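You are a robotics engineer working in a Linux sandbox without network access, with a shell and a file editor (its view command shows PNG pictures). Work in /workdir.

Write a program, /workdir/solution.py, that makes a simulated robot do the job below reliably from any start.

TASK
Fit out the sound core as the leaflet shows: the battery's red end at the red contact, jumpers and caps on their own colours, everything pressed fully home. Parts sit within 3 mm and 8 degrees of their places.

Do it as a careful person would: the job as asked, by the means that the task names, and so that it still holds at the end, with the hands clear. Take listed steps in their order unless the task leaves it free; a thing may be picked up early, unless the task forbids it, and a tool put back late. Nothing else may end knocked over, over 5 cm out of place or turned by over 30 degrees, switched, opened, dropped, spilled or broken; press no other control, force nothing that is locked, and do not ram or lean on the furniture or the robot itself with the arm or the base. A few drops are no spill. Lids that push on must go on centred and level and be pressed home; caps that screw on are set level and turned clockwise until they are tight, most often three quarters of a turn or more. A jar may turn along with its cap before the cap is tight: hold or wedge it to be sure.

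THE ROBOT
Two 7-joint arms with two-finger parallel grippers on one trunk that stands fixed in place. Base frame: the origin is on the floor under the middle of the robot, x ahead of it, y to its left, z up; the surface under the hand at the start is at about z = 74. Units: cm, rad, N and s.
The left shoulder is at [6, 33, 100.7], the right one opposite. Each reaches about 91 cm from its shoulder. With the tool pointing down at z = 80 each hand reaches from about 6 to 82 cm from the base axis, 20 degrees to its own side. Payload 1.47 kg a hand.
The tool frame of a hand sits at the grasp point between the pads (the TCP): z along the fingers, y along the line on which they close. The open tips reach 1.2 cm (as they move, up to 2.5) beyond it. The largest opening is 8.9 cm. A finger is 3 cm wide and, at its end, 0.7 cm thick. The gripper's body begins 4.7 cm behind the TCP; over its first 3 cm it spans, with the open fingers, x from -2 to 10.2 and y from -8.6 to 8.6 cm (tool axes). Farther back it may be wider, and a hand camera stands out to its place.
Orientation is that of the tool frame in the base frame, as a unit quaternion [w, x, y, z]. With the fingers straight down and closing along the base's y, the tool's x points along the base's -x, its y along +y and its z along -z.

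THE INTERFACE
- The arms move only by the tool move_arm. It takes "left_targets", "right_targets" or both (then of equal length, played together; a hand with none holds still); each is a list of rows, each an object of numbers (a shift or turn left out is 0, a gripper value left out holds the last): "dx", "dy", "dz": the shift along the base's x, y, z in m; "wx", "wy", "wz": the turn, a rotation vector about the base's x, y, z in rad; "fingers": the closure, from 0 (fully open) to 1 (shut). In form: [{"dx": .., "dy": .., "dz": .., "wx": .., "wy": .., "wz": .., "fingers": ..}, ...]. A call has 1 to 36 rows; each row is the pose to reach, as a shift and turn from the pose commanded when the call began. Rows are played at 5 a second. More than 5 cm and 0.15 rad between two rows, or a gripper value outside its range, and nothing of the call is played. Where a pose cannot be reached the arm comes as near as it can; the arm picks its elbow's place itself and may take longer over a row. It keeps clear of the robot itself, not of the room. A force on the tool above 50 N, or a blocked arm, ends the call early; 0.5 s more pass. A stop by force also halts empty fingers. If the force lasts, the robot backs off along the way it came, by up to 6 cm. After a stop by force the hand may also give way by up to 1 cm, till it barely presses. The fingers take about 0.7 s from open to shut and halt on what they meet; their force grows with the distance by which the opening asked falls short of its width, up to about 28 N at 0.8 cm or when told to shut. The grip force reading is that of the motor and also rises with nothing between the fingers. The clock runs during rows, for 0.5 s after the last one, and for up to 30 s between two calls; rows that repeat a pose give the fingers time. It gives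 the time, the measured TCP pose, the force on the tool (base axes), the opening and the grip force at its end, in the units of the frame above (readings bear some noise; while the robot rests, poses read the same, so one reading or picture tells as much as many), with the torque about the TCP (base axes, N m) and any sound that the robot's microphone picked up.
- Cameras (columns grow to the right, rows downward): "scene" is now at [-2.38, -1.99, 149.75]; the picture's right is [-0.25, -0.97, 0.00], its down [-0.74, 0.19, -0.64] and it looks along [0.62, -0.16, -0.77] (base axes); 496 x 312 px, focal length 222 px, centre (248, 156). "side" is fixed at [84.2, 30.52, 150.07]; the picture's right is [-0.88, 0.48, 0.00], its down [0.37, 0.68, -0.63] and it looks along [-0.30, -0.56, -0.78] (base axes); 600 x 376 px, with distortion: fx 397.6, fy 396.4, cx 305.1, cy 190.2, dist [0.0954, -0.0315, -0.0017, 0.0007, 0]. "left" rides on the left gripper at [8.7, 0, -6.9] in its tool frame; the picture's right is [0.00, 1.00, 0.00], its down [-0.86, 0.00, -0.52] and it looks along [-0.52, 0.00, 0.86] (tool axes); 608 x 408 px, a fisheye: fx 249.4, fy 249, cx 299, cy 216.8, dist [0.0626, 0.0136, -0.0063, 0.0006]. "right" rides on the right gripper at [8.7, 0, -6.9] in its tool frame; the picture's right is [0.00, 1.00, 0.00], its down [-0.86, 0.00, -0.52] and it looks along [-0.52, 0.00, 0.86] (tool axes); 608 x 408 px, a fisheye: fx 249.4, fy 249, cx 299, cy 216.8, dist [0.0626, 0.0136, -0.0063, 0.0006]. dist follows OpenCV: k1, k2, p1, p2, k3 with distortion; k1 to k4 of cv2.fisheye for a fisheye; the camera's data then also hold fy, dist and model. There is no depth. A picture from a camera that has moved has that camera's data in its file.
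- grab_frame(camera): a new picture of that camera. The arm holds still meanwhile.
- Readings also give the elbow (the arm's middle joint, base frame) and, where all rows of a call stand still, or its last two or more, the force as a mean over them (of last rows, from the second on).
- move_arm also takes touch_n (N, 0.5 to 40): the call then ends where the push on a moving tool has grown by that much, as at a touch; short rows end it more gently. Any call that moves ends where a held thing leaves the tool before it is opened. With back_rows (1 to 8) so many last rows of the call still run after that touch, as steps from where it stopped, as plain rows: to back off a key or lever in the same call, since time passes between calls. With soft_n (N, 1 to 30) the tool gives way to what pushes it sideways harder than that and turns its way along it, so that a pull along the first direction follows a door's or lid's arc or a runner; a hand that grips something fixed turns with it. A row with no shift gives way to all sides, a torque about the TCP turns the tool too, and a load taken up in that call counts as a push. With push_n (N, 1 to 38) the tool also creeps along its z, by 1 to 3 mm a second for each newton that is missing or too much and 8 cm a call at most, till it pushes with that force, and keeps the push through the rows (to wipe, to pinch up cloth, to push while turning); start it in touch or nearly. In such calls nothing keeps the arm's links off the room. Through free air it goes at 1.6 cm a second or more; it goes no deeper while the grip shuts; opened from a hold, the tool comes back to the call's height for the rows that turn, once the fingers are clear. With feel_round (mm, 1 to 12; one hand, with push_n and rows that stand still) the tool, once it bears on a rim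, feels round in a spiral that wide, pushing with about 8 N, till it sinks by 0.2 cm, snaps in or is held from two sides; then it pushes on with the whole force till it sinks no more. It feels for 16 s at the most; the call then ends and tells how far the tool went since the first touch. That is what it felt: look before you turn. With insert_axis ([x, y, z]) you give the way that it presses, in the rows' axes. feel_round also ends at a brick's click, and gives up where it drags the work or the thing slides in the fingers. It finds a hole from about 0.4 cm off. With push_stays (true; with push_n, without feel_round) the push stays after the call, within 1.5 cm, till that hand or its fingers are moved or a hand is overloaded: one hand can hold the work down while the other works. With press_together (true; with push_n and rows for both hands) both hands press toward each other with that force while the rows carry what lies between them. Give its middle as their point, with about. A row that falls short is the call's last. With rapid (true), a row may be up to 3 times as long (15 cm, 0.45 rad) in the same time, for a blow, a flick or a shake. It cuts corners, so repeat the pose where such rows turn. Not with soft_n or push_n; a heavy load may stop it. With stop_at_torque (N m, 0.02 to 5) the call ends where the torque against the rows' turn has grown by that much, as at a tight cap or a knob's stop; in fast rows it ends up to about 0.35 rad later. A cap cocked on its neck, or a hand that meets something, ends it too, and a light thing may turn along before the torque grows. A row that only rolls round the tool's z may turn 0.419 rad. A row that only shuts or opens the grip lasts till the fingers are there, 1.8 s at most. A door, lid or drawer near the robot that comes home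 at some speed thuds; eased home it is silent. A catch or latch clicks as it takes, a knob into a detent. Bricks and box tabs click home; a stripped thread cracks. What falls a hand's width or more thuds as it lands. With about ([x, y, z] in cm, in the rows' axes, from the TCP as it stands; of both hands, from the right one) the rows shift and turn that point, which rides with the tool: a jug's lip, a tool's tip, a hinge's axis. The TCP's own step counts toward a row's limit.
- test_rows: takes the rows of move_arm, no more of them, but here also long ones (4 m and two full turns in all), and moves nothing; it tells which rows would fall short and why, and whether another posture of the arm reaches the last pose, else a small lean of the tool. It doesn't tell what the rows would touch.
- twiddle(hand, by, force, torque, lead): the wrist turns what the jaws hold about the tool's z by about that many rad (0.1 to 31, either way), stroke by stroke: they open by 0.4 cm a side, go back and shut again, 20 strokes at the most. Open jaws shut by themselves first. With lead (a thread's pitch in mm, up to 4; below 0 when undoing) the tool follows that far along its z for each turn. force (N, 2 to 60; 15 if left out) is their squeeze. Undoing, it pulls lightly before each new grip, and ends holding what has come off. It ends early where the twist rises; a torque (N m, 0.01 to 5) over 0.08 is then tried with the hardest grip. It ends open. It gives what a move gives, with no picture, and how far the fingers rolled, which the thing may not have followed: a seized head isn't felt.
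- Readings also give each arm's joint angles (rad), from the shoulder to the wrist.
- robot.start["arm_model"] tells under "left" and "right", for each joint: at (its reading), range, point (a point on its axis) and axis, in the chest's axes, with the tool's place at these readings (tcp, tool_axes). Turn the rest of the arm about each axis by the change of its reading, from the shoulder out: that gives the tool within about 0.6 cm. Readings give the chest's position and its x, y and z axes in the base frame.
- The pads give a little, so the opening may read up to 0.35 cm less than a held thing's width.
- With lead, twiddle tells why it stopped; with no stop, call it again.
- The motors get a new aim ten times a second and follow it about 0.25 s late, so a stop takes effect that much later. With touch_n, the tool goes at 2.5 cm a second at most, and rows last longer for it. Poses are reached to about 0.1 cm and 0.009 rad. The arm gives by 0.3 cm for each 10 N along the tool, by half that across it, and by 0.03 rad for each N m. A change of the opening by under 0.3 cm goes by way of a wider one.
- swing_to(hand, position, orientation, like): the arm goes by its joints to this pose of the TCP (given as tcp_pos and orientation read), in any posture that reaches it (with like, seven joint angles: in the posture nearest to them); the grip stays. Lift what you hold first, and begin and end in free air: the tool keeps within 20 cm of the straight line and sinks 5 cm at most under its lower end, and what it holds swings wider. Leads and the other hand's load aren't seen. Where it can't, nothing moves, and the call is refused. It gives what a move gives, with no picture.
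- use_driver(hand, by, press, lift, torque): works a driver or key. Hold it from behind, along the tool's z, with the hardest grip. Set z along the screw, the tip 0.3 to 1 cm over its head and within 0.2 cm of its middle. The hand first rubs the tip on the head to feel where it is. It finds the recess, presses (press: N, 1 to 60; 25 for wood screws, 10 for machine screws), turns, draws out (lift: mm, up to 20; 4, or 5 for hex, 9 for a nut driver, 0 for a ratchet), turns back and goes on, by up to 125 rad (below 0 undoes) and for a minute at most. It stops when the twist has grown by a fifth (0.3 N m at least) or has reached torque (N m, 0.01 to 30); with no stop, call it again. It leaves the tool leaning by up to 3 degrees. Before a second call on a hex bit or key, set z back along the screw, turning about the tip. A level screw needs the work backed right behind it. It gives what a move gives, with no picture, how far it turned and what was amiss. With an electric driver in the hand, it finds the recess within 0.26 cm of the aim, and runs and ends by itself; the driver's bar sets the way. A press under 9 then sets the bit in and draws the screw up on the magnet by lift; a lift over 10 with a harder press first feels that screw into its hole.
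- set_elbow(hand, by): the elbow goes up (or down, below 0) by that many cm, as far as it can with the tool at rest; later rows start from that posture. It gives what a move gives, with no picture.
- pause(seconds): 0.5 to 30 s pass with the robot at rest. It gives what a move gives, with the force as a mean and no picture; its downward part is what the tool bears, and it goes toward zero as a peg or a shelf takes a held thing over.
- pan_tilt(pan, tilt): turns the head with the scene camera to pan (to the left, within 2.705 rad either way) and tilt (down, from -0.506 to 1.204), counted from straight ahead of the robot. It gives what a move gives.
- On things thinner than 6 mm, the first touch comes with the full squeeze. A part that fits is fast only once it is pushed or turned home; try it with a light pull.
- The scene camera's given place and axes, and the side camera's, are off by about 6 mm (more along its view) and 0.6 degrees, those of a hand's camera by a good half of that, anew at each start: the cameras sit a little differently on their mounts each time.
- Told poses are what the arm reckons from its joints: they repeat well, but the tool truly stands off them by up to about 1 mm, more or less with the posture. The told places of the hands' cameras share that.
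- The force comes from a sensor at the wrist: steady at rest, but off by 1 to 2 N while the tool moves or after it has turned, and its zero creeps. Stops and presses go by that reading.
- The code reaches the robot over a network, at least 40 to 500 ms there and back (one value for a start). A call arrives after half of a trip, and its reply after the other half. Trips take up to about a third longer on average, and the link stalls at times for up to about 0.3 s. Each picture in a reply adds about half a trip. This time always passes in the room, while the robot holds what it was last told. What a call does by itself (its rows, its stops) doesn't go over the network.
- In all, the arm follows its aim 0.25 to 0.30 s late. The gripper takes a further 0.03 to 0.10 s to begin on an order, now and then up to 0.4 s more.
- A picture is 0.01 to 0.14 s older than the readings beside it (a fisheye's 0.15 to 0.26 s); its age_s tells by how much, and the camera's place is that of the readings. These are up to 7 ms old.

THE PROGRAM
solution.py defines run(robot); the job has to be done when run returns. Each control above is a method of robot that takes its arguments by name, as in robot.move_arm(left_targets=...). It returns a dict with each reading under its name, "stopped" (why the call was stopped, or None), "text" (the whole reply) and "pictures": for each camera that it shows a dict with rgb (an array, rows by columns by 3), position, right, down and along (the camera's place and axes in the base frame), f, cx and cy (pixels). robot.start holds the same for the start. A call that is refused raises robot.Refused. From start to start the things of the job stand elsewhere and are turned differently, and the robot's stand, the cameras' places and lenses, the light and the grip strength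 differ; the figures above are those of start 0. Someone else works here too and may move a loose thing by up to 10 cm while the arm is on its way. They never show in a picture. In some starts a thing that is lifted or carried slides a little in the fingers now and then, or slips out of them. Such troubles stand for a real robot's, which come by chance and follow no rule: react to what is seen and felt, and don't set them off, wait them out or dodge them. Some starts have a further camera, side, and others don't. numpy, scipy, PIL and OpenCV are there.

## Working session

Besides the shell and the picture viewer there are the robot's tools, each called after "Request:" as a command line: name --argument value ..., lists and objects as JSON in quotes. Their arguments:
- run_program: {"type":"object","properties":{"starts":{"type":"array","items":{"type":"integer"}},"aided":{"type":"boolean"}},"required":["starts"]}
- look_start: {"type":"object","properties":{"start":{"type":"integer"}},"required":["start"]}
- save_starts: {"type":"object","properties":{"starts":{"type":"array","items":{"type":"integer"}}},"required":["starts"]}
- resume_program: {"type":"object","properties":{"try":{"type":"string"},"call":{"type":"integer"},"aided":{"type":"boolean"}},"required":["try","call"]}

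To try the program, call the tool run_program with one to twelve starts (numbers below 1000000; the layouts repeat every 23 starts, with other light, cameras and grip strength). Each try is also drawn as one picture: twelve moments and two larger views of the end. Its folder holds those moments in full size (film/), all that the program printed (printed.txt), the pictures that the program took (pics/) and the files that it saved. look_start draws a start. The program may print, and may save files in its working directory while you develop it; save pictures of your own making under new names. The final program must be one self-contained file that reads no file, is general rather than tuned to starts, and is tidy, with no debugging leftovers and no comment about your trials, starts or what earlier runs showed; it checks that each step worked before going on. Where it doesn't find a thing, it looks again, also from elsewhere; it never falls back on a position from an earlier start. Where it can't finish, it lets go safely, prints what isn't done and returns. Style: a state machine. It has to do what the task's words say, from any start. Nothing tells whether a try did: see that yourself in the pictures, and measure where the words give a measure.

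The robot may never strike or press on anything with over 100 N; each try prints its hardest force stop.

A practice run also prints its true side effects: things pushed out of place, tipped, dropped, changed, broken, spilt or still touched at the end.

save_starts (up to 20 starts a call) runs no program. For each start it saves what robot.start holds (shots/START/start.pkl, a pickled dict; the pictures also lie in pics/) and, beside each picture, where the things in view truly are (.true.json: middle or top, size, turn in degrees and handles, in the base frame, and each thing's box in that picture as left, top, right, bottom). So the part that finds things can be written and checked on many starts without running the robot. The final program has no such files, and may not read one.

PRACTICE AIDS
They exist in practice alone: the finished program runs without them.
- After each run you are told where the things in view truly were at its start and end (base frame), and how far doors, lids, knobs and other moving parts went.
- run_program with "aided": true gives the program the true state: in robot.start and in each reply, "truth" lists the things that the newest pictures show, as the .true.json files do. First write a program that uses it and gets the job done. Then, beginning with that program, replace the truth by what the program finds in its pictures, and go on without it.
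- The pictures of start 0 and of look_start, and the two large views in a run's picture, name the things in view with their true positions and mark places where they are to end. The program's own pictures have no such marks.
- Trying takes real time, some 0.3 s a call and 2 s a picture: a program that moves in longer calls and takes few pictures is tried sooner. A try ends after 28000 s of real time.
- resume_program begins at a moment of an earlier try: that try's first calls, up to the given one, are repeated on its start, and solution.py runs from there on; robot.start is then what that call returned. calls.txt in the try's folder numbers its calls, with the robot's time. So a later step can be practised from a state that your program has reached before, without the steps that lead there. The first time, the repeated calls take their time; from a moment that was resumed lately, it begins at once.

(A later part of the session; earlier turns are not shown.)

```bash
cd /workdir && cat src/30_view.py src/40_colour.py src/42_board.py
```

```text
# ---------------------------------------------------------------- pictures

class View:
    """One picture with its camera."""

    def __init__(self, picture):
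        self.rgb = np.asarray(picture['rgb'], np.float32)
        self.focal = np.array([picture['f'], picture.get('fy', picture['f'])])
        self.centre = np.array([picture['cx'], picture['cy']])
        self.fisheye = picture.get('model') == 'fisheye'
        self.dist = picture.get('dist')
        axes = np.array([picture['right'], picture['down'], picture['along']], float).T
        self.told = pose(Rotation.from_matrix(axes).as_matrix(), picture['position'])
        self.pose, self.eye, self.hiders, self.light = self.told, self.told[:3, 3], [], None

    def project(self, points):
        c = (points - self.eye) @ self.pose[:3, :3]
        if not self.fisheye:
            return self.centre + self.focal * c[..., :2] / np.maximum(c[..., 2:], 1e-3)
        r = np.maximum(np.hypot(c[..., 0], c[..., 1]), 1e-9)
        return self.centre + self.focal * c[..., :2] * (self.bend(np.arctan2(r, c[..., 2])) / r)[..., None]

    def bend(self, angle):
        k, square = self.dist, angle * angle
        return angle * (1 + square * (k[0] + square * (k[1] + square * (k[2] + square * k[3]))))

    def rays(self, pixels):
        """The direction in which each pixel of a fisheye looks."""
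        flat = (pixels - self.centre) / self.focal
        r, angles = np.maximum(np.linalg.norm(flat, axis=-1, keepdims=True), 1e-9), np.linspace(0, 1.5, 200)
        angle = np.interp(r, self.bend(angles), angles)
        return np.concatenate([flat / r * np.sin(angle), np.cos(angle)], -1) @ self.pose[:3, :3].T

    def holds(self, pixels, border=6):
        """Whether pixels lie in the picture, inside the lens circle and off the gripper's housing."""
        u, v = pixels[..., 0], pixels[..., 1]
        height, width = self.rgb.shape[:2]
        inside = (u > border) & (v > border) & (u < width - border) & (v < height - border)
        if self.fisheye:
            inside &= np.hypot(u - self.centre[0], v - self.centre[1]) < 1.12 * self.focal[0] - border
            inside &= v < self.centre[1] + 0.58 * self.focal[1] - border
        return inside

    def sample(self, pixels, image=None):
        flat = pixels.reshape(len(pixels), -1, 2).astype(np.float32)
        image = self.rgb if image is None else image
        found = cv2.remap(image, flat, None, cv2.INTER_CUBIC, borderMode=cv2.BORDER_REPLICATE)
        return found.reshape(pixels.shape[:-1] + image.shape[2:])

    def clear(self, points, hiders=()):
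        """Which points show in the picture, with the fingers and the given shapes in the way."""
        seen = self.holds(self.project(points))
        for shape, T in itertools.chain(self.hiders, hiders):
            back = inv(T)
            seen[seen] = ~shape.hides(apply(back, self.eye), apply(back, points[seen]), 0.06)
        return seen


class Edges:
    """A shape's edges in one picture, each point with the colour steps that were found across it."""

    def __init__(self, view, shape, T, reach, hiders=(), keep=None, own=False):
        index, at, across, rim = shape.outline(apply(inv(T), view.eye))
        at, across, along = apply(T, at), across @ T[:3, :3].T, shape.along[index] @ T[:3, :3].T
        seen = np.ones(len(at), bool) if keep is None else keep(at)
        seen[seen] = view.holds(view.project(at[seen])) if own else view.clear(at[seen], hiders)
        self.view, self.index, self.at, self.rim = view, index[seen], at[seen], rim[seen]
        self.pixels = view.project(self.at)
        normal = (view.project(self.at + 0.01 * across[seen]) - self.pixels) / 0.01
        tangent = (view.project(self.at + 0.01 * along[seen]) - self.pixels) / 0.01
        self.gain = across[seen] * np.linalg.norm(normal, axis=1, keepdims=True)
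        self.weight = np.minimum(1, shape.span[self.index] * np.linalg.norm(tangent, axis=1) / 3)
        self.normal = unit(normal)
        self.steps, self.strength = np.zeros((2, len(self.at), 4))
        if len(self.at):
            self.find_steps(unit(tangent), reach)

    def find_steps(self, tangent, reach):
        offsets = np.arange(-reach - 1, reach + 1.1, 0.5)
        line = self.pixels[:, None] + offsets[:, None] * self.normal[:, None]
        strips = [self.view.sample(line + k * tangent[:, None]) for k in (-1.2, 0, 1.2)]
        colour = sum(strips) / 3

        def contrast(change, level):
            grey = change.mean(-1, keepdims=True)
            return np.linalg.norm(grey + 1.5 * (change - grey), axis=-1) / (level.mean(-1) + 40)

        slope = contrast(colour[:, 2:] - colour[:, :-2], colour[:, 1:-1])
        sideways = contrast(strips[2] - strips[0], colour)[:, 2:-2] / 2.4
        before, here, after = slope[:, :-2], slope[:, 1:-1], slope[:, 2:]
        top = (here > before) & (here >= after)
        place = offsets[2:-2] + 0.25 * (before - after) / np.minimum(before + after - 2 * here, -1e-9) * top
        size = np.maximum(here - 1.5 * sideways, 0) * top
        best = np.argsort(-size, axis=1)[:, :4]
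        size = np.take_along_axis(size, best, 1)
        self.steps = np.take_along_axis(place, best, 1)
        self.strength = size ** 2 / (size ** 2 + 0.035 ** 2) * (0.6 + 0.4 * size / (size[:, :1] + 1e-9))

    def motion(self, about):
        """How far each point moves across its edge, in pixels, with a twist round `about`."""
        return np.hstack([self.gain, np.cross(self.at - about, self.gain)])

    def agreement(self, blur=0.8):
        return (self.strength * np.exp(-0.5 * (self.steps / blur) ** 2)).max(1, initial=0)


def settle(J, edges, stiffness, blurs, pull=None):
    """The change of the unknowns that lays the edges on their colour steps, and what is known of it."""
    steps, strength, weight = (np.concatenate([getattr(e, k) for e in edges]) for k in ('steps', 'strength', 'weight'))
    pull = np.zeros(J.shape[1]) if pull is None else pull
    delta, known = np.zeros(J.shape[1]), stiffness
    for blur in blurs:
        for _ in range(3):
            odds = strength * np.exp(-0.5 * ((steps - (J @ delta)[:, None]) / blur) ** 2)
            odds *= (weight / (odds.sum(1) + 0.15) / max(blur, 1) ** 2)[:, None]
            known = (J.T * odds.sum(1)) @ J + stiffness
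            delta = np.linalg.solve(known, J.T @ (odds * steps).sum(1) + stiffness @ pull)
    return delta, known


def spread(shifts, degrees):
    """The stiffness of a pose that is known to within those shifts and turns."""
    return np.diag(1 / np.r_[np.broadcast_to(shifts, 3), np.radians(np.broadcast_to(degrees, 3))] ** 2)


def fit(views, shape, T, stiffness, hiders=(), reaches=(5, 3, 2), keep=None):
    """Refines a pose on the edges in the pictures; gives it with the share of its edges that were found."""
    first = T
    for reach in reaches:
        about = apply(T, shape.middle)
        edges = [Edges(view, shape, T, reach, hiders, keep) for view in views]
        J = np.vstack([e.motion(about) for e in edges])
        delta, _ = settle(J, edges, stiffness, (reach / 2.5, reach / 3.5), untwist(first @ inv(T), about))
        T = twist(delta, about) @ T
    edges = [Edges(view, shape, T, 2, hiders, keep) for view in views]
    weight = np.concatenate([e.weight * np.where(e.rim, 1, 0.5) for e in edges])
    return T, weight @ np.concatenate([e.agreement() for e in edges]) / max(weight.sum(), 5)



# ---------------------------------------------------------------- colours

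# Each paint's brightness, redness and blueness (logarithms, against the table's grey), and the Cholesky factor of their scatter.
PAINTS = {
    'table': (0.00, 0.00, 0.00, 0.00, 0.104, 0.000, 0.019, 0.000, 0.000, 0.019),
    'tan': (-0.06, 0.12, -0.24, 0.00, 0.105, 0.000, 0.019, 0.001, 0.000, 0.020),
    'black': (-0.68, 0.02, -0.06, 0.50, 0.334, 0.005, 0.072, 0.009, -0.047, 0.091),
    'slate': (-0.40, 0.01, 0.02, 0.44, 0.211, 0.010, 0.144, 0.003, -0.157, 0.073),
    'cone': (-0.15, 0.01, -0.03, 0.68, 0.187, -0.010, 0.050, 0.022, -0.072, 0.051),
    'bronze': (-0.02, 0.05, -0.08, 0.46, 0.139, -0.001, 0.053, 0.008, -0.081, 0.049),
    'green': (-0.62, -0.42, -0.42, 0.32, 0.259, 0.035, 0.245, 0.033, 0.097, 0.111),
    'red': (-0.53, 0.87, -0.11, 0.51, 0.245, -0.113, 0.231, 0.018, 0.039, 0.090),
    'yellow': (-0.01, 0.16, -0.86, 0.68, 0.207, -0.013, 0.036, 0.084, -0.117, 0.209),
    'white': (0.37, 0.02, -0.02, 0.62, 0.201, 0.002, 0.039, 0.011, -0.020, 0.040),
    'orange': (-0.26, 0.55, -0.62, 0.66, 0.197, -0.033, 0.084, 0.076, -0.157, 0.108),
    'blue': (-0.45, -0.33, 0.48, 0.51, 0.195, 0.050, 0.132, -0.037, -0.099, 0.058),
    'steel': (-0.06, 0.05, -0.08, 0.36, 0.228, 0.015, 0.065, 0.003, -0.081, 0.066),
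    'purple': (-0.34, 0.36, 0.60, 0.41, 0.209, -0.022, 0.093, -0.005, 0.178, 0.122),
    'copper': (-0.58, 0.60, -0.54, 0.43, 0.328, -0.105, 0.128, 0.106, -0.125, 0.124),
    'lamp': (0.13, 0.19, -0.69, 0.67, 0.208, -0.042, 0.077, 0.055, 0.006, 0.107),
    'teal': (-0.27, -0.45, -0.01, 0.30, 0.277, 0.124, 0.246, -0.007, -0.055, 0.053),
    'glass': (0.37, -0.16, -0.07, 0.69, 0.210, -0.009, 0.058, 0.023, -0.054, 0.044),
    'brass': (-0.50, 0.22, -0.57, 0.29, 0.286, -0.020, 0.064, 0.065, -0.120, 0.102),
    'grey': (0.08, 0.02, -0.02, 0.44, 0.221, 0.003, 0.026, 0.006, -0.010, 0.029),
    'wood': (0.07, 0.20, -0.29, 0.62, 0.155, -0.001, 0.024, 0.005, -0.011, 0.031),
}
TONES = np.array([[1, 1, 1], [3, -3, 0], [0, -3, 3]], np.float32).T / 3


def likelihoods(tones):
    """How well each paint suits each tone, as logarithms: by paint, then for side faces and for top faces."""
    flat = np.ascontiguousarray(tones.reshape(-1, 3).T)
    for *mean, lit, a, b, c, d, e, f in PAINTS.values():
        sharpen = np.linalg.inv(np.float32([[a, 0, 0], [b, c, 0], [d, e, f]]))
        off = sharpen @ (flat - np.float32(mean)[:, None])
        distances = [((off - sharpen[:, :1] * np.float32(change)) ** 2).sum(0) for change in (-lit, 0)]
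        yield (-np.float32(np.log(a * c * f)) - 4 * np.log1p(np.array(distances) / 5)).reshape(2, *tones.shape[:2])


def beyond_board(spine, points):
    """How far points lie outside the board's outline; below zero over the board."""
    return (np.abs(apply(inv(spine), points)[..., :2]) - BOARD[:2]).max(-1)


def backdrop(view, spine, pixels):
    """What the pixels show where no part is in the way: board, table or other things; and the hand's own fingers."""
    rays = view.rays(pixels)
    top, foot = (view.eye + rays * ((spine[2, 3] - depth - view.eye[2]) / np.minimum(rays[..., 2:], -0.05))
                 for depth in (0, BOARD[2]))
    beyond = np.minimum(beyond_board(spine, top), beyond_board(spine, foot))
    rim = (beyond < 0.25) & (beyond_board(spine, top) > -0.25)
    shown, origin, stride = view.holds(pixels, 2), pixels[0, 0], pixels[0, 1, 0] - pixels[0, 0, 0]
    for shape, T in view.hiders:
        hull = cv2.convexHull(((view.project(apply(T, shape.edge)) - origin) / stride).astype(np.int32))
        shown &= cv2.dilate(cv2.fillConvexPoly(np.zeros(shown.shape, np.uint8), hull, 1), np.ones((3, 3))) == 0
    eye, way = apply(inv(spine), view.eye), rays @ spine[:3, :3]
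    facing = Y - LEAN * Z
    sheet = eye + way * ((LEAFLET[1] - 0.3 + LEAN * BOARD[2] - eye @ facing) / np.maximum(way @ facing, 1e-3))[..., None]
    leaflet = (np.abs(sheet[..., 0]) < LEAFLET[0] + 0.3) & (sheet[..., 2] > -BOARD[2])
    return beyond, rim, leaflet | ~in_work_area(spine, foot, 0), shown


def in_work_area(spine, points, margin):
    x, y = np.moveaxis(apply(inv(spine), points), -1, 0)[:2]
    return (np.abs(x) < WALLS[0] - margin) & (y > margin - FRONT) & (y < WALLS[1] - margin) & (
        (y < LEAFLET[1] - 0.3 - margin) | (np.abs(x) > LEAFLET[0] + 0.3 + margin))


def lighting(view, spine):
    """How exposure, shade and colour cast shift the tones over a picture, by the look of the table and the board."""
    if view.light is None:
        height, width = view.rgb.shape[:2]
        pixels = np.stack(np.meshgrid(np.arange(2, width, 4), np.arange(2, height, 4)), -1)
        beyond, rim, other, shown = backdrop(view, spine, pixels)
        off = np.log(cv2.resize(view.rgb, None, fx=0.25, fy=0.25, interpolation=cv2.INTER_AREA) + 8) @ TONES
        off -= (beyond < 0)[..., None] * np.float32(PAINTS['tan'][:3])
        usable = shown & ~rim & ~other & (beyond > 4.5 - BOARD[1])
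        light = np.median(off[usable], axis=0) if usable.any() else np.zeros(3)
        for tolerance, blur in ((0.6, 14), (0.3, 9), (0.15, 6)):
            weight = usable * np.exp(-(((off - light) / [tolerance, 0.07, 0.09]) ** 2).sum(-1))
            light = (cv2.GaussianBlur(off * weight[..., None], (0, 0), blur) + 0.03 * light) / (
                cv2.GaussianBlur(weight, (0, 0), blur)[..., None] + 0.03)
        view.light = np.float32(light)
    return cv2.resize(view.light, None, fx=4, fy=4)


class Patch:
    """A piece of a picture as maps: where each paint shows other than expected, and where edges run in each direction."""

    def __init__(self, view, spine, known, points=None):
        height, width = view.rgb.shape[:2]
        corners = np.array([[0, 0], [width, height]]) if points is None else view.project(points)
        self.low = np.clip(corners.min(0) - 6, 0, [width - 8, height - 8]).astype(int)
        high = np.clip(corners.max(0) + 6, self.low + 8, [width, height]).astype(int)
        self.view, self.size = view, high - self.low
        piece = np.s_[self.low[1]:high[1], self.low[0]:high[0]]
        tones = np.log(view.rgb[piece] + 8) @ TONES - lighting(view, spine)[piece]
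        beyond, rim, other, self.shown = backdrop(view, spine, np.stack(np.meshgrid(*map(np.arange, self.low, high)), -1))
        expected = {'tan': (beyond < 0.15), 'table': beyond > -0.15, 'white': other, 'black': other}
        self.busy, self.open = rim | other, self.shown & ~other
        for shape, T in known:
            for paint in shape.paint_names:
                mask = self.cover(apply(T, shape.skin[shape.skin_paint == paint]), 0.3)
                expected[paint], self.busy = expected.get(paint, False) | mask, self.busy | mask
        self.suits = dict(zip(PAINTS, likelihoods(tones)))
        usual = np.max([np.where(mask, self.suits[paint].max(0), -99) for paint, mask in expected.items()], 0)
        self.rival = np.maximum(usual, np.max([suit.max(0) for suit in self.suits.values()], 0) - 2.5)
        smooth = cv2.GaussianBlur(tones * np.float32([1, 0.8, 0.8]), (0, 0), 1.)
        dx, dy = (cv2.Sobel(smooth, cv2.CV_32F, *order, ksize=1, scale=0.5) for order in ((1, 0), (0, 1)))
        xx, xy, yy = ((a * b) @ np.ones(3, np.float32) for a, b in ((dx, dx), (dx, dy), (dy, dy)))
        angles = np.arange(8, dtype=np.float32)[:, None, None] * np.float32(np.pi / 8)
        slopes = np.sqrt(np.abs(np.cos(angles) ** 2 * xx + np.sin(2 * angles) * xy + np.sin(angles) ** 2 * yy))
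        slopes = np.maximum(slopes - np.roll(slopes, 4, 0), 0) ** 2
        self.edges = self.shown * (slopes / (slopes + 0.02 ** 2) - np.where(self.busy, 0.5, 0.25).astype(np.float32))

    def colour(self, paint):
        """From -1 to 1, how much each pixel speaks for a side face and for a top face of that paint."""
        least = {'steel': [-0.15, -0.15], 'white': [-0.15, -1]}.get(paint, [-1, -1])
        return self.shown * np.clip((self.suits[paint] - self.rival) / 2.5, np.float32(least)[:, None, None], 1)

    def cover(self, points, radius):
        """The pixels within that many cm of the points."""
        mask = np.zeros(self.size[::-1], np.uint8)
        at = (self.view.project(points) - self.low).round().astype(int)
        inside = ((at >= -5) & (at < self.size + 5)).all(1)
        if inside.any():
            mask[tuple(np.clip(at[inside], 0, self.size - 1).T[::-1])] = 1
            reach = int(radius * self.view.focal[0] / np.linalg.norm(points[inside] - self.view.eye, axis=1).min())
            mask = cv2.dilate(mask, cv2.getStructuringElement(cv2.MORPH_ELLIPSE, (2 * reach + 1,) * 2))
        return mask > 0

    def scores(self, kind, poses, shifts, hiders=()):
        """How well the part suits the picture in each pose at each shift, and the most that it could."""
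        view, shape = self.view, kind.shape
        middle = apply(poses, shape.middle).mean(0)
        moves = (view.project(middle + shifts) - view.project(middle)).round().astype(int)
        pad = np.abs(moves).max() + 1
        maps = np.pad(np.concatenate([self.edges, *map(self.colour, shape.paint_names)]), [(0, 0), (pad, pad), (pad, pad)])
        strides = np.array([1, maps.shape[2]])
        layer_of = 8 + 2 * np.searchsorted(shape.paint_names, shape.skin_paint)
        found, most = np.zeros((len(poses), len(shifts))), np.zeros(len(poses))
        for k, T in enumerate(poses):
            eye = apply(inv(T), view.eye)
            facing = np.einsum('ni,ni->n', shape.skin_normal, unit(eye - shape.skin))
            skin = np.flatnonzero(facing > 0.15)[::2]
            skin = skin[~shape.hides(eye, shape.skin[skin])]
            index, at, across, rim = shape.outline(eye)
            points = apply(T, np.r_[shape.skin[skin], at])
            pixels = view.project(points)
            normal = view.project(apply(T, at + 0.01 * across)) - pixels[len(skin):]
            layers = np.r_[layer_of[skin] + (shape.skin_normal[skin] @ T[2, :3] > 0.6), np.round(np.arctan2(normal[:, 1], normal[:, 0]) * 8 / np.pi).astype(int) % 8]
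            length = shape.span[index] * np.linalg.norm(np.cross(shape.along[index], unit(eye - at)), axis=1)
            weights = np.r_[2 * shape.skin_area * facing[skin], length * np.where(rim, 0.4, 0.2)].astype(np.float32)
            weights *= view.clear(points, hiders) if hiders else 1
            pixels = np.clip((pixels - self.low).round().astype(int), -1, self.size)
            places = layers * maps[0].size + (pixels + pad) @ strides
            found[k] = weights @ maps.take(places[:, None] + moves @ strides, mode='clip')
            most[k] = weights @ np.pad(self.shown, 1)[pixels[:, 1] + 1, pixels[:, 0] + 1]
        return found, most


def find_board(views, table):
    """The tan board's rough pose, its y pointing away from the robot, and how much of it showed."""
    cell = 0.5
    grid = np.stack(np.broadcast_arrays(np.arange(15, 105, cell)[:, None], np.arange(-80, 80, cell), table + BOARD[2]), -1)
    votes = []
    for view in views:
        pixels = view.project(grid)
        seen = view.holds(pixels)
        colour = np.log(np.maximum(view.sample(pixels), 0) + 8)
        colour -= np.median(colour[seen], axis=0)
        red, green, blue = np.moveaxis(colour, -1, 0)
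        tan = (green - blue > 0.13) & (red - green < green - blue) & (red > green)
        plain = np.abs(colour - colour.mean(-1, keepdims=True)).max(-1) < 0.08
        votes.append(seen * (tan - 0.5 * (plain & (green > -0.5))))
    votes = np.clip(np.sum(votes, 0), -1, 1).astype(np.float32)
    around = np.stack(np.meshgrid(*[np.arange(-42, 42.1, cell)] * 2, 0, indexing='ij'), -1)[:, :, 0]
    found = []
    for yaw in range(-170, -9, 2):
        beyond = (np.abs(around @ turn(Z, yaw)[:3, :3])[..., :2] - BOARD[:2]).max(-1)
        kernel = np.where(beyond < 0, 1., -1. * (beyond < 4)) / (beyond < 0).sum()
        score = cv2.filter2D(votes, -1, kernel, borderType=cv2.BORDER_CONSTANT)
        best = np.unravel_index(score.argmax(), score.shape)
        found.append((score[best], shift(*grid[best]) @ turn(Z, yaw)))
    score, T = max(found, key=lambda item: item[0])
    return T, score


def calibrate(views, arms, spine):
    """Finds the spine's pose together with how far each hand camera truly sits off its told place."""
    first = spine
    stiffness = block_diag(spread((2, 2, 0.05), (0.05, 0.05, 5)), *[spread((0.3, 0.3, 0.6), 0.4)] * 2,
                           *[spread(0.02, 0.05)] * len(views))
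    for reach in (24, 14, 8, 5, 3, 3, 2, 2):
        edges, rows = [], []
        for (k, view), shape in itertools.product(enumerate(views), [PLATE] + [SPINE] * (reach < 5)):
            view.place()
            found = Edges(view, shape, spine, reach, keep=lambda at: np.linalg.norm(at - view.eye, axis=1) < 30)
            J = np.zeros((len(found.at), len(views) + 3, 6))
            J[:, 0], J[:, 3 + k] = found.motion(spine[:3, 3]), found.motion(view.eye)
            J[:, 1 + arms.index(view.arm)] = -J[:, 3 + k] @ np.kron(np.eye(2), view.pose[:3, :3])
            edges.append(found)
            rows.append(J.reshape(len(J), len(stiffness)))
        pull = np.r_[untwist(first @ inv(spine), spine[:3, 3]), np.ravel([-untwist(arm.mount) for arm in arms]),
                     np.zeros(6 * len(views))]
        delta = settle(np.vstack(rows), edges, 4 * stiffness, (reach / 2.5, reach / 3.5), pull)[0].reshape(-1, 6)
        spine = twist(delta[0], spine[:3, 3]) @ spine
        for arm, change in zip(arms, delta[1:]):
            arm.mount, arm.camera = arm.mount @ twist(change), arm.camera @ twist(change)
    for arm in arms:
        find_fingers([view for view in views if view.arm is arm], arm)
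    return spine, np.concatenate([found.agreement() for found in edges]).mean()


def find_fingers(views, arm):
    """Sets the camera's place on the hand so that the fingers' outlines lie where the pictures show them."""
    for reach in (6, 4, 2, 2):
        edges = []
        for view in views:
            view.place()
            edges += [Edges(view, shape, T, reach, keep=lambda at: apply(inv(T), at)[:, 2] > -2.6, own=True)
                      for shape, T in view.hiders if shape in FINGERS]
        for found in edges:
            found.weight *= found.rim
        J = np.vstack([found.gain @ found.view.tool[:3, :3] for found in edges])
        arm.camera = shift(*-settle(J, edges, 400 * np.eye(3), (reach / 2.5, reach / 3.5))[0]) @ arm.camera
    for view in views:
        view.place()
```

```bash
cd /workdir && cat src/44_search.py src/50_arm.py
```

```text
# ---------------------------------------------------------------- finding parts

def lattice(x, y, z, step):
    """Shifts in even steps, up to that far either way along each axis."""
    return np.array(list(itertools.product(*[np.arange(-round(r / step), round(r / step) + 1) * step for r in (x, y, z)])))


def ground_height(spine, points):
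    return spine[2, 3] - BOARD[2] * (beyond_board(spine, points) > 0)


def hints(views, spine, known, kinds):
    """For each kind, the places in the work area where its paints and unexplained edges gather; the likeliest first."""
    cell = 0.4
    local = np.stack(np.meshgrid(np.arange(-54, 54, cell), np.arange(-30, 26, cell), 0), -1)[:, :, 0]
    grid = apply(spine, local)
    grid[..., 2] = ground_height(spine, grid) + 0.9
    free = in_work_area(spine, grid, 0.5)
    votes, count = {kind: 0 for kind in kinds}, 0
    for view in views:
        patch, pixels = Patch(view, spine, known), view.project(grid)
        weight = free * (view.sample(pixels, np.float32(patch.open)) > 0.9) * view.holds(pixels)
        weight = weight * np.minimum(1, 22 / np.linalg.norm(grid - view.eye, axis=-1)) ** 4
        edges = np.maximum(patch.edges.max(0), 0) * ~patch.busy
        for kind in kinds:
            colour = np.max([patch.colour(paint) for paint in kind.tells], (0, 1)).clip(0)
            votes[kind] += weight * view.sample(pixels, np.float32(colour + edges * kind.faint))
        count += weight
    found = {}
    for kind in kinds:
        vote = cv2.GaussianBlur(votes[kind] / (count + 0.3), (0, 0), 0.4 * kind.shape.radius / cell)
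        peaks = (vote == cv2.dilate(vote, np.ones((7, 7)))) & (vote > 0.08)
        found[kind] = grid[peaks][np.argsort(-vote[peaks])][:6]
    return found


def views_of(views, at, count):
    """The nearest pictures that show a place whole."""
    around = at + lattice(1.2, 1.2, 0, 1.2)
    seen = [view for view in views if np.linalg.norm(view.eye - at) < 42 and view.clear(around).mean() > 0.7]
    return sorted(seen, key=lambda view: np.linalg.norm(view.eye - at))[:count]


class Search:
    """Matches one kind of part against what some pictures show round a place."""

    def __init__(self, kind, at, reach, views, spine, known):
        self.kind, self.at, self.reach, self.views, self.spine = kind, at, reach, views, spine
        self.near = [(shape, T) for shape, T in known if np.linalg.norm(apply(T, shape.middle) - at) < shape.radius + 9]
        size = reach + kind.shape.radius
        self.patches = [Patch(view, spine, self.near, at + lattice(size, size, size, size) * [1, 1, 0.7]) for view in views]

    def best(self, poses, shifts, count):
        """The best few of the poses, each at its best shift."""
        scores = sum(patch.scores(self.kind, poses, shifts)[0] for patch in self.patches[:3])
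        kept = []
        for k in np.argsort(-scores.max(1)):
            T = shift(*shifts[scores[k].argmax()]) @ poses[k]
            if all(angle_between(other, T @ self.kind.looks).min() > 25 or abs(other[2, 3] - T[2, 3]) > 0.9 for other in kept):
                kept.append(T)
                if len(kept) == count:
                    break
        return kept

    def refine(self, T, stiffness):
        """Fits a pose on the edges; gives its score, its quality from 0 to 1 and the pose."""
        T, agreement = fit(self.views, self.kind.shape, T, stiffness, self.near, (4, 2, 2))
        score, most = np.sum([[value.item() for value in patch.scores(self.kind, T[None], np.zeros((1, 3)), self.near)]
                              for patch in self.patches], 0)
        return score + agreement * most, (score / max(most, 1) + agreement) / 2, T

    def tumbled(self, T):
        """Like refine, after trying the part at tilts and heights round that pose."""
        for degrees, reach in ((16, 0.6), (9, 0.3)):
            turns = twist(np.c_[np.zeros((27, 3)), np.radians(lattice(degrees, degrees, degrees, degrees))],
                          apply(T, self.kind.shape.middle))
            T = self.best(turns @ T, lattice(reach, reach, reach, 0.15), 1)[0]
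        score, quality, T = self.refine(T, spread(0.3, 10))
        return score - 0.06 * abs(score), quality, T

    def lying(self):
        """The quality and the pose of the likeliest way in which the part lies there, flat or leaning on something."""
        kind, size = self.kind, self.kind.shape.radius + self.reach
        around = lattice(size, size, 0, size / 2)
        heights = ground_height(self.spine, self.at + around)
        levels, shifts = np.unique(heights), lattice(self.reach, self.reach, 0, 0.15)
        starts = self.best(np.concatenate([kind.laid(kind.rests, self.at, level) for level in levels]), shifts, 3)
        found = [self.refine(T, spread((0.3, 0.3, 0.03), (0.3, 0.3, 10))) for T in starts]
        quality = max(found, key=lambda item: item[0])[1]
        if len(levels) > 1 and quality > 0.1:
            tilt = turn(unit(np.cross((heights - heights.mean()) @ around, Z)), 25)
            starts = starts[:2] + self.best(kind.laid(tilt @ kind.rests, self.at, levels[0]), shifts, 2)
        if len(starts) > 3 or 0.1 < quality < 0.45:
            found += [self.tumbled(T) for T in starts]
        return max(found, key=lambda item: item[0])[1:]


# ---------------------------------------------------------------- arms

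DOWN = pose(np.diag([1., -1., -1.]))
WIDEST = 8.88


def tip_height(opening):
    """How far the finger tips reach beyond the TCP at that opening."""
    return np.sqrt(5.5 ** 2 - (opening / 2 - 0.89) ** 2) - 3.0


class HandView(View):
    """A hand camera's picture, with the tool's pose and the fingers that stand in it."""

    def __init__(self, picture, arm, opening):
        super().__init__(picture)
        self.arm, self.opening = arm, opening
        self.place()

    def place(self):
        self.pose = self.told @ self.arm.mount
        self.eye, self.tool = self.pose[:3, 3], self.pose @ inv(self.arm.camera)
        self.hiders = [(shape, self.tool @ turn(Z, side) @ shift(0, self.opening / 2, tip_height(self.opening)))
                       for finger, side in zip(FINGERS, (0, 180)) for shape in (finger, KNUCKLE)]


class Arm:
    """One arm: its readings, its kinematics and its plain moves."""

    def __init__(self, robot, hand):
        self.robot, self.hand = robot, hand
        model = robot.start['arm_model'][hand]
        chest = pose(np.array(robot.start['chest axes']).T, robot.start['chest position'])
        self.at, (self.low, self.high) = np.array(model['at']), np.array(model['range']).T
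        self.points, self.axes = apply(chest, model['point']), unit(np.array(model['axis']) @ chest[:3, :3].T)
        self.tool = chest @ pose(Rotation.from_matrix(np.array(model['tool_axes']).T).as_matrix(), model['tcp'])
        self.read(robot.start)
        self.camera, self.mount = inv(self.pose) @ View(robot.start['pictures'][hand]).told, np.eye(4)

    def read(self, reply):
        self.reply = reply
        quaternion, at, self.joints, self.force, self.opening = (
            np.array(reply[f'{self.hand}_{name}'], float)
            for name in ('orientation', 'tcp_pos', 'joint angles', 'contact_force', 'opening'))
        self.pose = pose(Rotation.from_quat(np.roll(quaternion, -1)).as_matrix(), at)
        return reply

    def forward(self, q):
        """Tool poses for many postures, with a point and the direction of each joint's axis."""
        T, points, axes = np.tile(np.eye(4), (len(q), 1, 1)), [], []
        for point, axis, angle in zip(self.points, self.axes, (q - self.at).T):
            points.append(apply(T, point))
            axes.append(T[:, :3, :3] @ axis)
            T = T @ twist(np.c_[np.zeros((len(q), 3)), angle[:, None] * axis], point)
        return T @ self.tool, np.stack(points, 1), np.stack(axes, 1)

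    def lack(self, q, goals):
        T, points, axes = self.forward(q)
        turns = Rotation.from_matrix(goals[:, :3, :3] @ T[:, :3, :3].transpose(0, 2, 1)).as_rotvec()
        J = np.concatenate([np.cross(axes, T[:, None, :3, 3] - points) / 30, axes], 2).transpose(0, 2, 1)
        return np.c_[(goals - T)[:, :3, 3] / 30, turns], J

    def inverse(self, goals):
        """Elbow-up joint angles for many tool poses, and whether each is reached clear of the joints' ends."""
        wrist = apply(goals, -24 * Z) - self.points[0]
        q = np.tile([0, 0.3, 0, 1.5, 0, 1.3, 0.], (len(goals), 1))
        q[:, 0] = np.arctan2(wrist[:, 1], wrist[:, 0]) * self.axes[0, 2]
        error, J = self.lack(q, goals)
        q[:, 6] = np.einsum('ni,ni->n', error[:, 3:], J[:, 3:, 6])
        for _ in range(20):
            error, J = self.lack(q, goals)
            J[:, :, 2] = 0
            step = (J.transpose(0, 2, 1) @ np.linalg.solve(J @ J.transpose(0, 2, 1) + 1e-3 * np.eye(6), error[..., None]))[..., 0]
            q += step / np.maximum(1, np.abs(step).max(1, keepdims=True) / 0.4)
            q[:, :6] = np.clip(q[:, :6], self.low[:6] + 0.15, self.high[:6] - 0.15)
            q[:, 3] = np.maximum(q[:, 3], 0.55)
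        q[:, 6] = (q[:, 6] + np.pi) % (2 * np.pi) - np.pi
        wrist += self.points[0]
        off_trunk = (wrist[:, 0] > 20) & (np.linalg.norm(wrist[:, :2], axis=1) > 29)
        return q, (np.abs(self.lack(q, goals)[0]).max(1) < 0.004) & (np.abs(q[:, 6]) < self.high[6] - 0.35) & off_trunk

    def effort(self, goals):
        """A cost for each tool pose: it grows near the end of the arm's reach or of a joint's, and is endless beyond."""
        q, reached = self.inverse(goals)
        slack = np.minimum(q - self.low, self.high - q).min(1)
        return np.where(reached, 3 * np.maximum(1 - q[:, 3], 0) + 2 * np.maximum(0.6 - slack, 0) + 0.05 * np.abs(q[:, 6]), np.inf)

    def play(self, poses, opening=None, **options):
        """Plays one row for each pose; tells whether the call ran to its end."""
        rows = []
        for T in poses:
            change = untwist(T @ inv(self.pose), self.pose[:3, 3]) / [100, 100, 100, 1, 1, 1]
            rows.append(dict(zip(('dx', 'dy', 'dz', 'wx', 'wy', 'wz'), change.tolist())))
            if opening is not None:
                rows[-1]['fingers'] = float(np.clip(1 - opening / WIDEST, 0, 1))
        return not self.read(self.robot.move_arm(**{self.hand + '_targets': rows}, **options))['stopped']

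    def follow(self, corners, step=4., opening=None, **options):
        """Goes through the poses in straight lines, by at most `step` cm a row, and rests at the last."""
        corners = [self.pose, *corners]
        changes = [untwist(B @ inv(A), A[:3, 3]) for A, B in zip(corners, corners[1:])]
        ends = np.cumsum([0] + [max(np.linalg.norm(c[:3]) / step, np.linalg.norm(c[3:]) / 0.125, 1e-6) for c in changes])
        places = np.interp(np.linspace(0, ends[-1], int(np.ceil(ends[-1])) + 1)[1:], ends, np.arange(len(ends)))
        legs = np.minimum(places.astype(int), len(changes) - 1)
        poses = [twist(changes[k] * (t - k), corners[k][:3, 3]) @ corners[k] for k, t in zip(legs, places)]
        poses.append(poses[-1])
        while poses:
            count = min(36, np.argmax(np.r_[angle_between(np.array(poses), self.pose) > 115, True]))
            if not self.play(poses[:count], opening, **options):
                return False
            poses = poses[count:]
        return True

    def swing(self, T, q):
        quaternion = np.roll(Rotation.from_matrix(T[:3, :3]).as_quat(), 1)
        reply = self.robot.swing_to(hand=self.hand, position=T[:3, 3].tolist(), orientation=quaternion.tolist(),
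                                    like=q.tolist())
        return not self.read(reply)['stopped']

    def grip(self, opening):
        return self.play([self.pose] * 2, opening)

    def picture(self):
        self.read(self.robot.pause(seconds=0.6))
        return HandView(self.robot.grab_frame(camera=self.hand)['pictures'][self.hand], self, self.opening)
```

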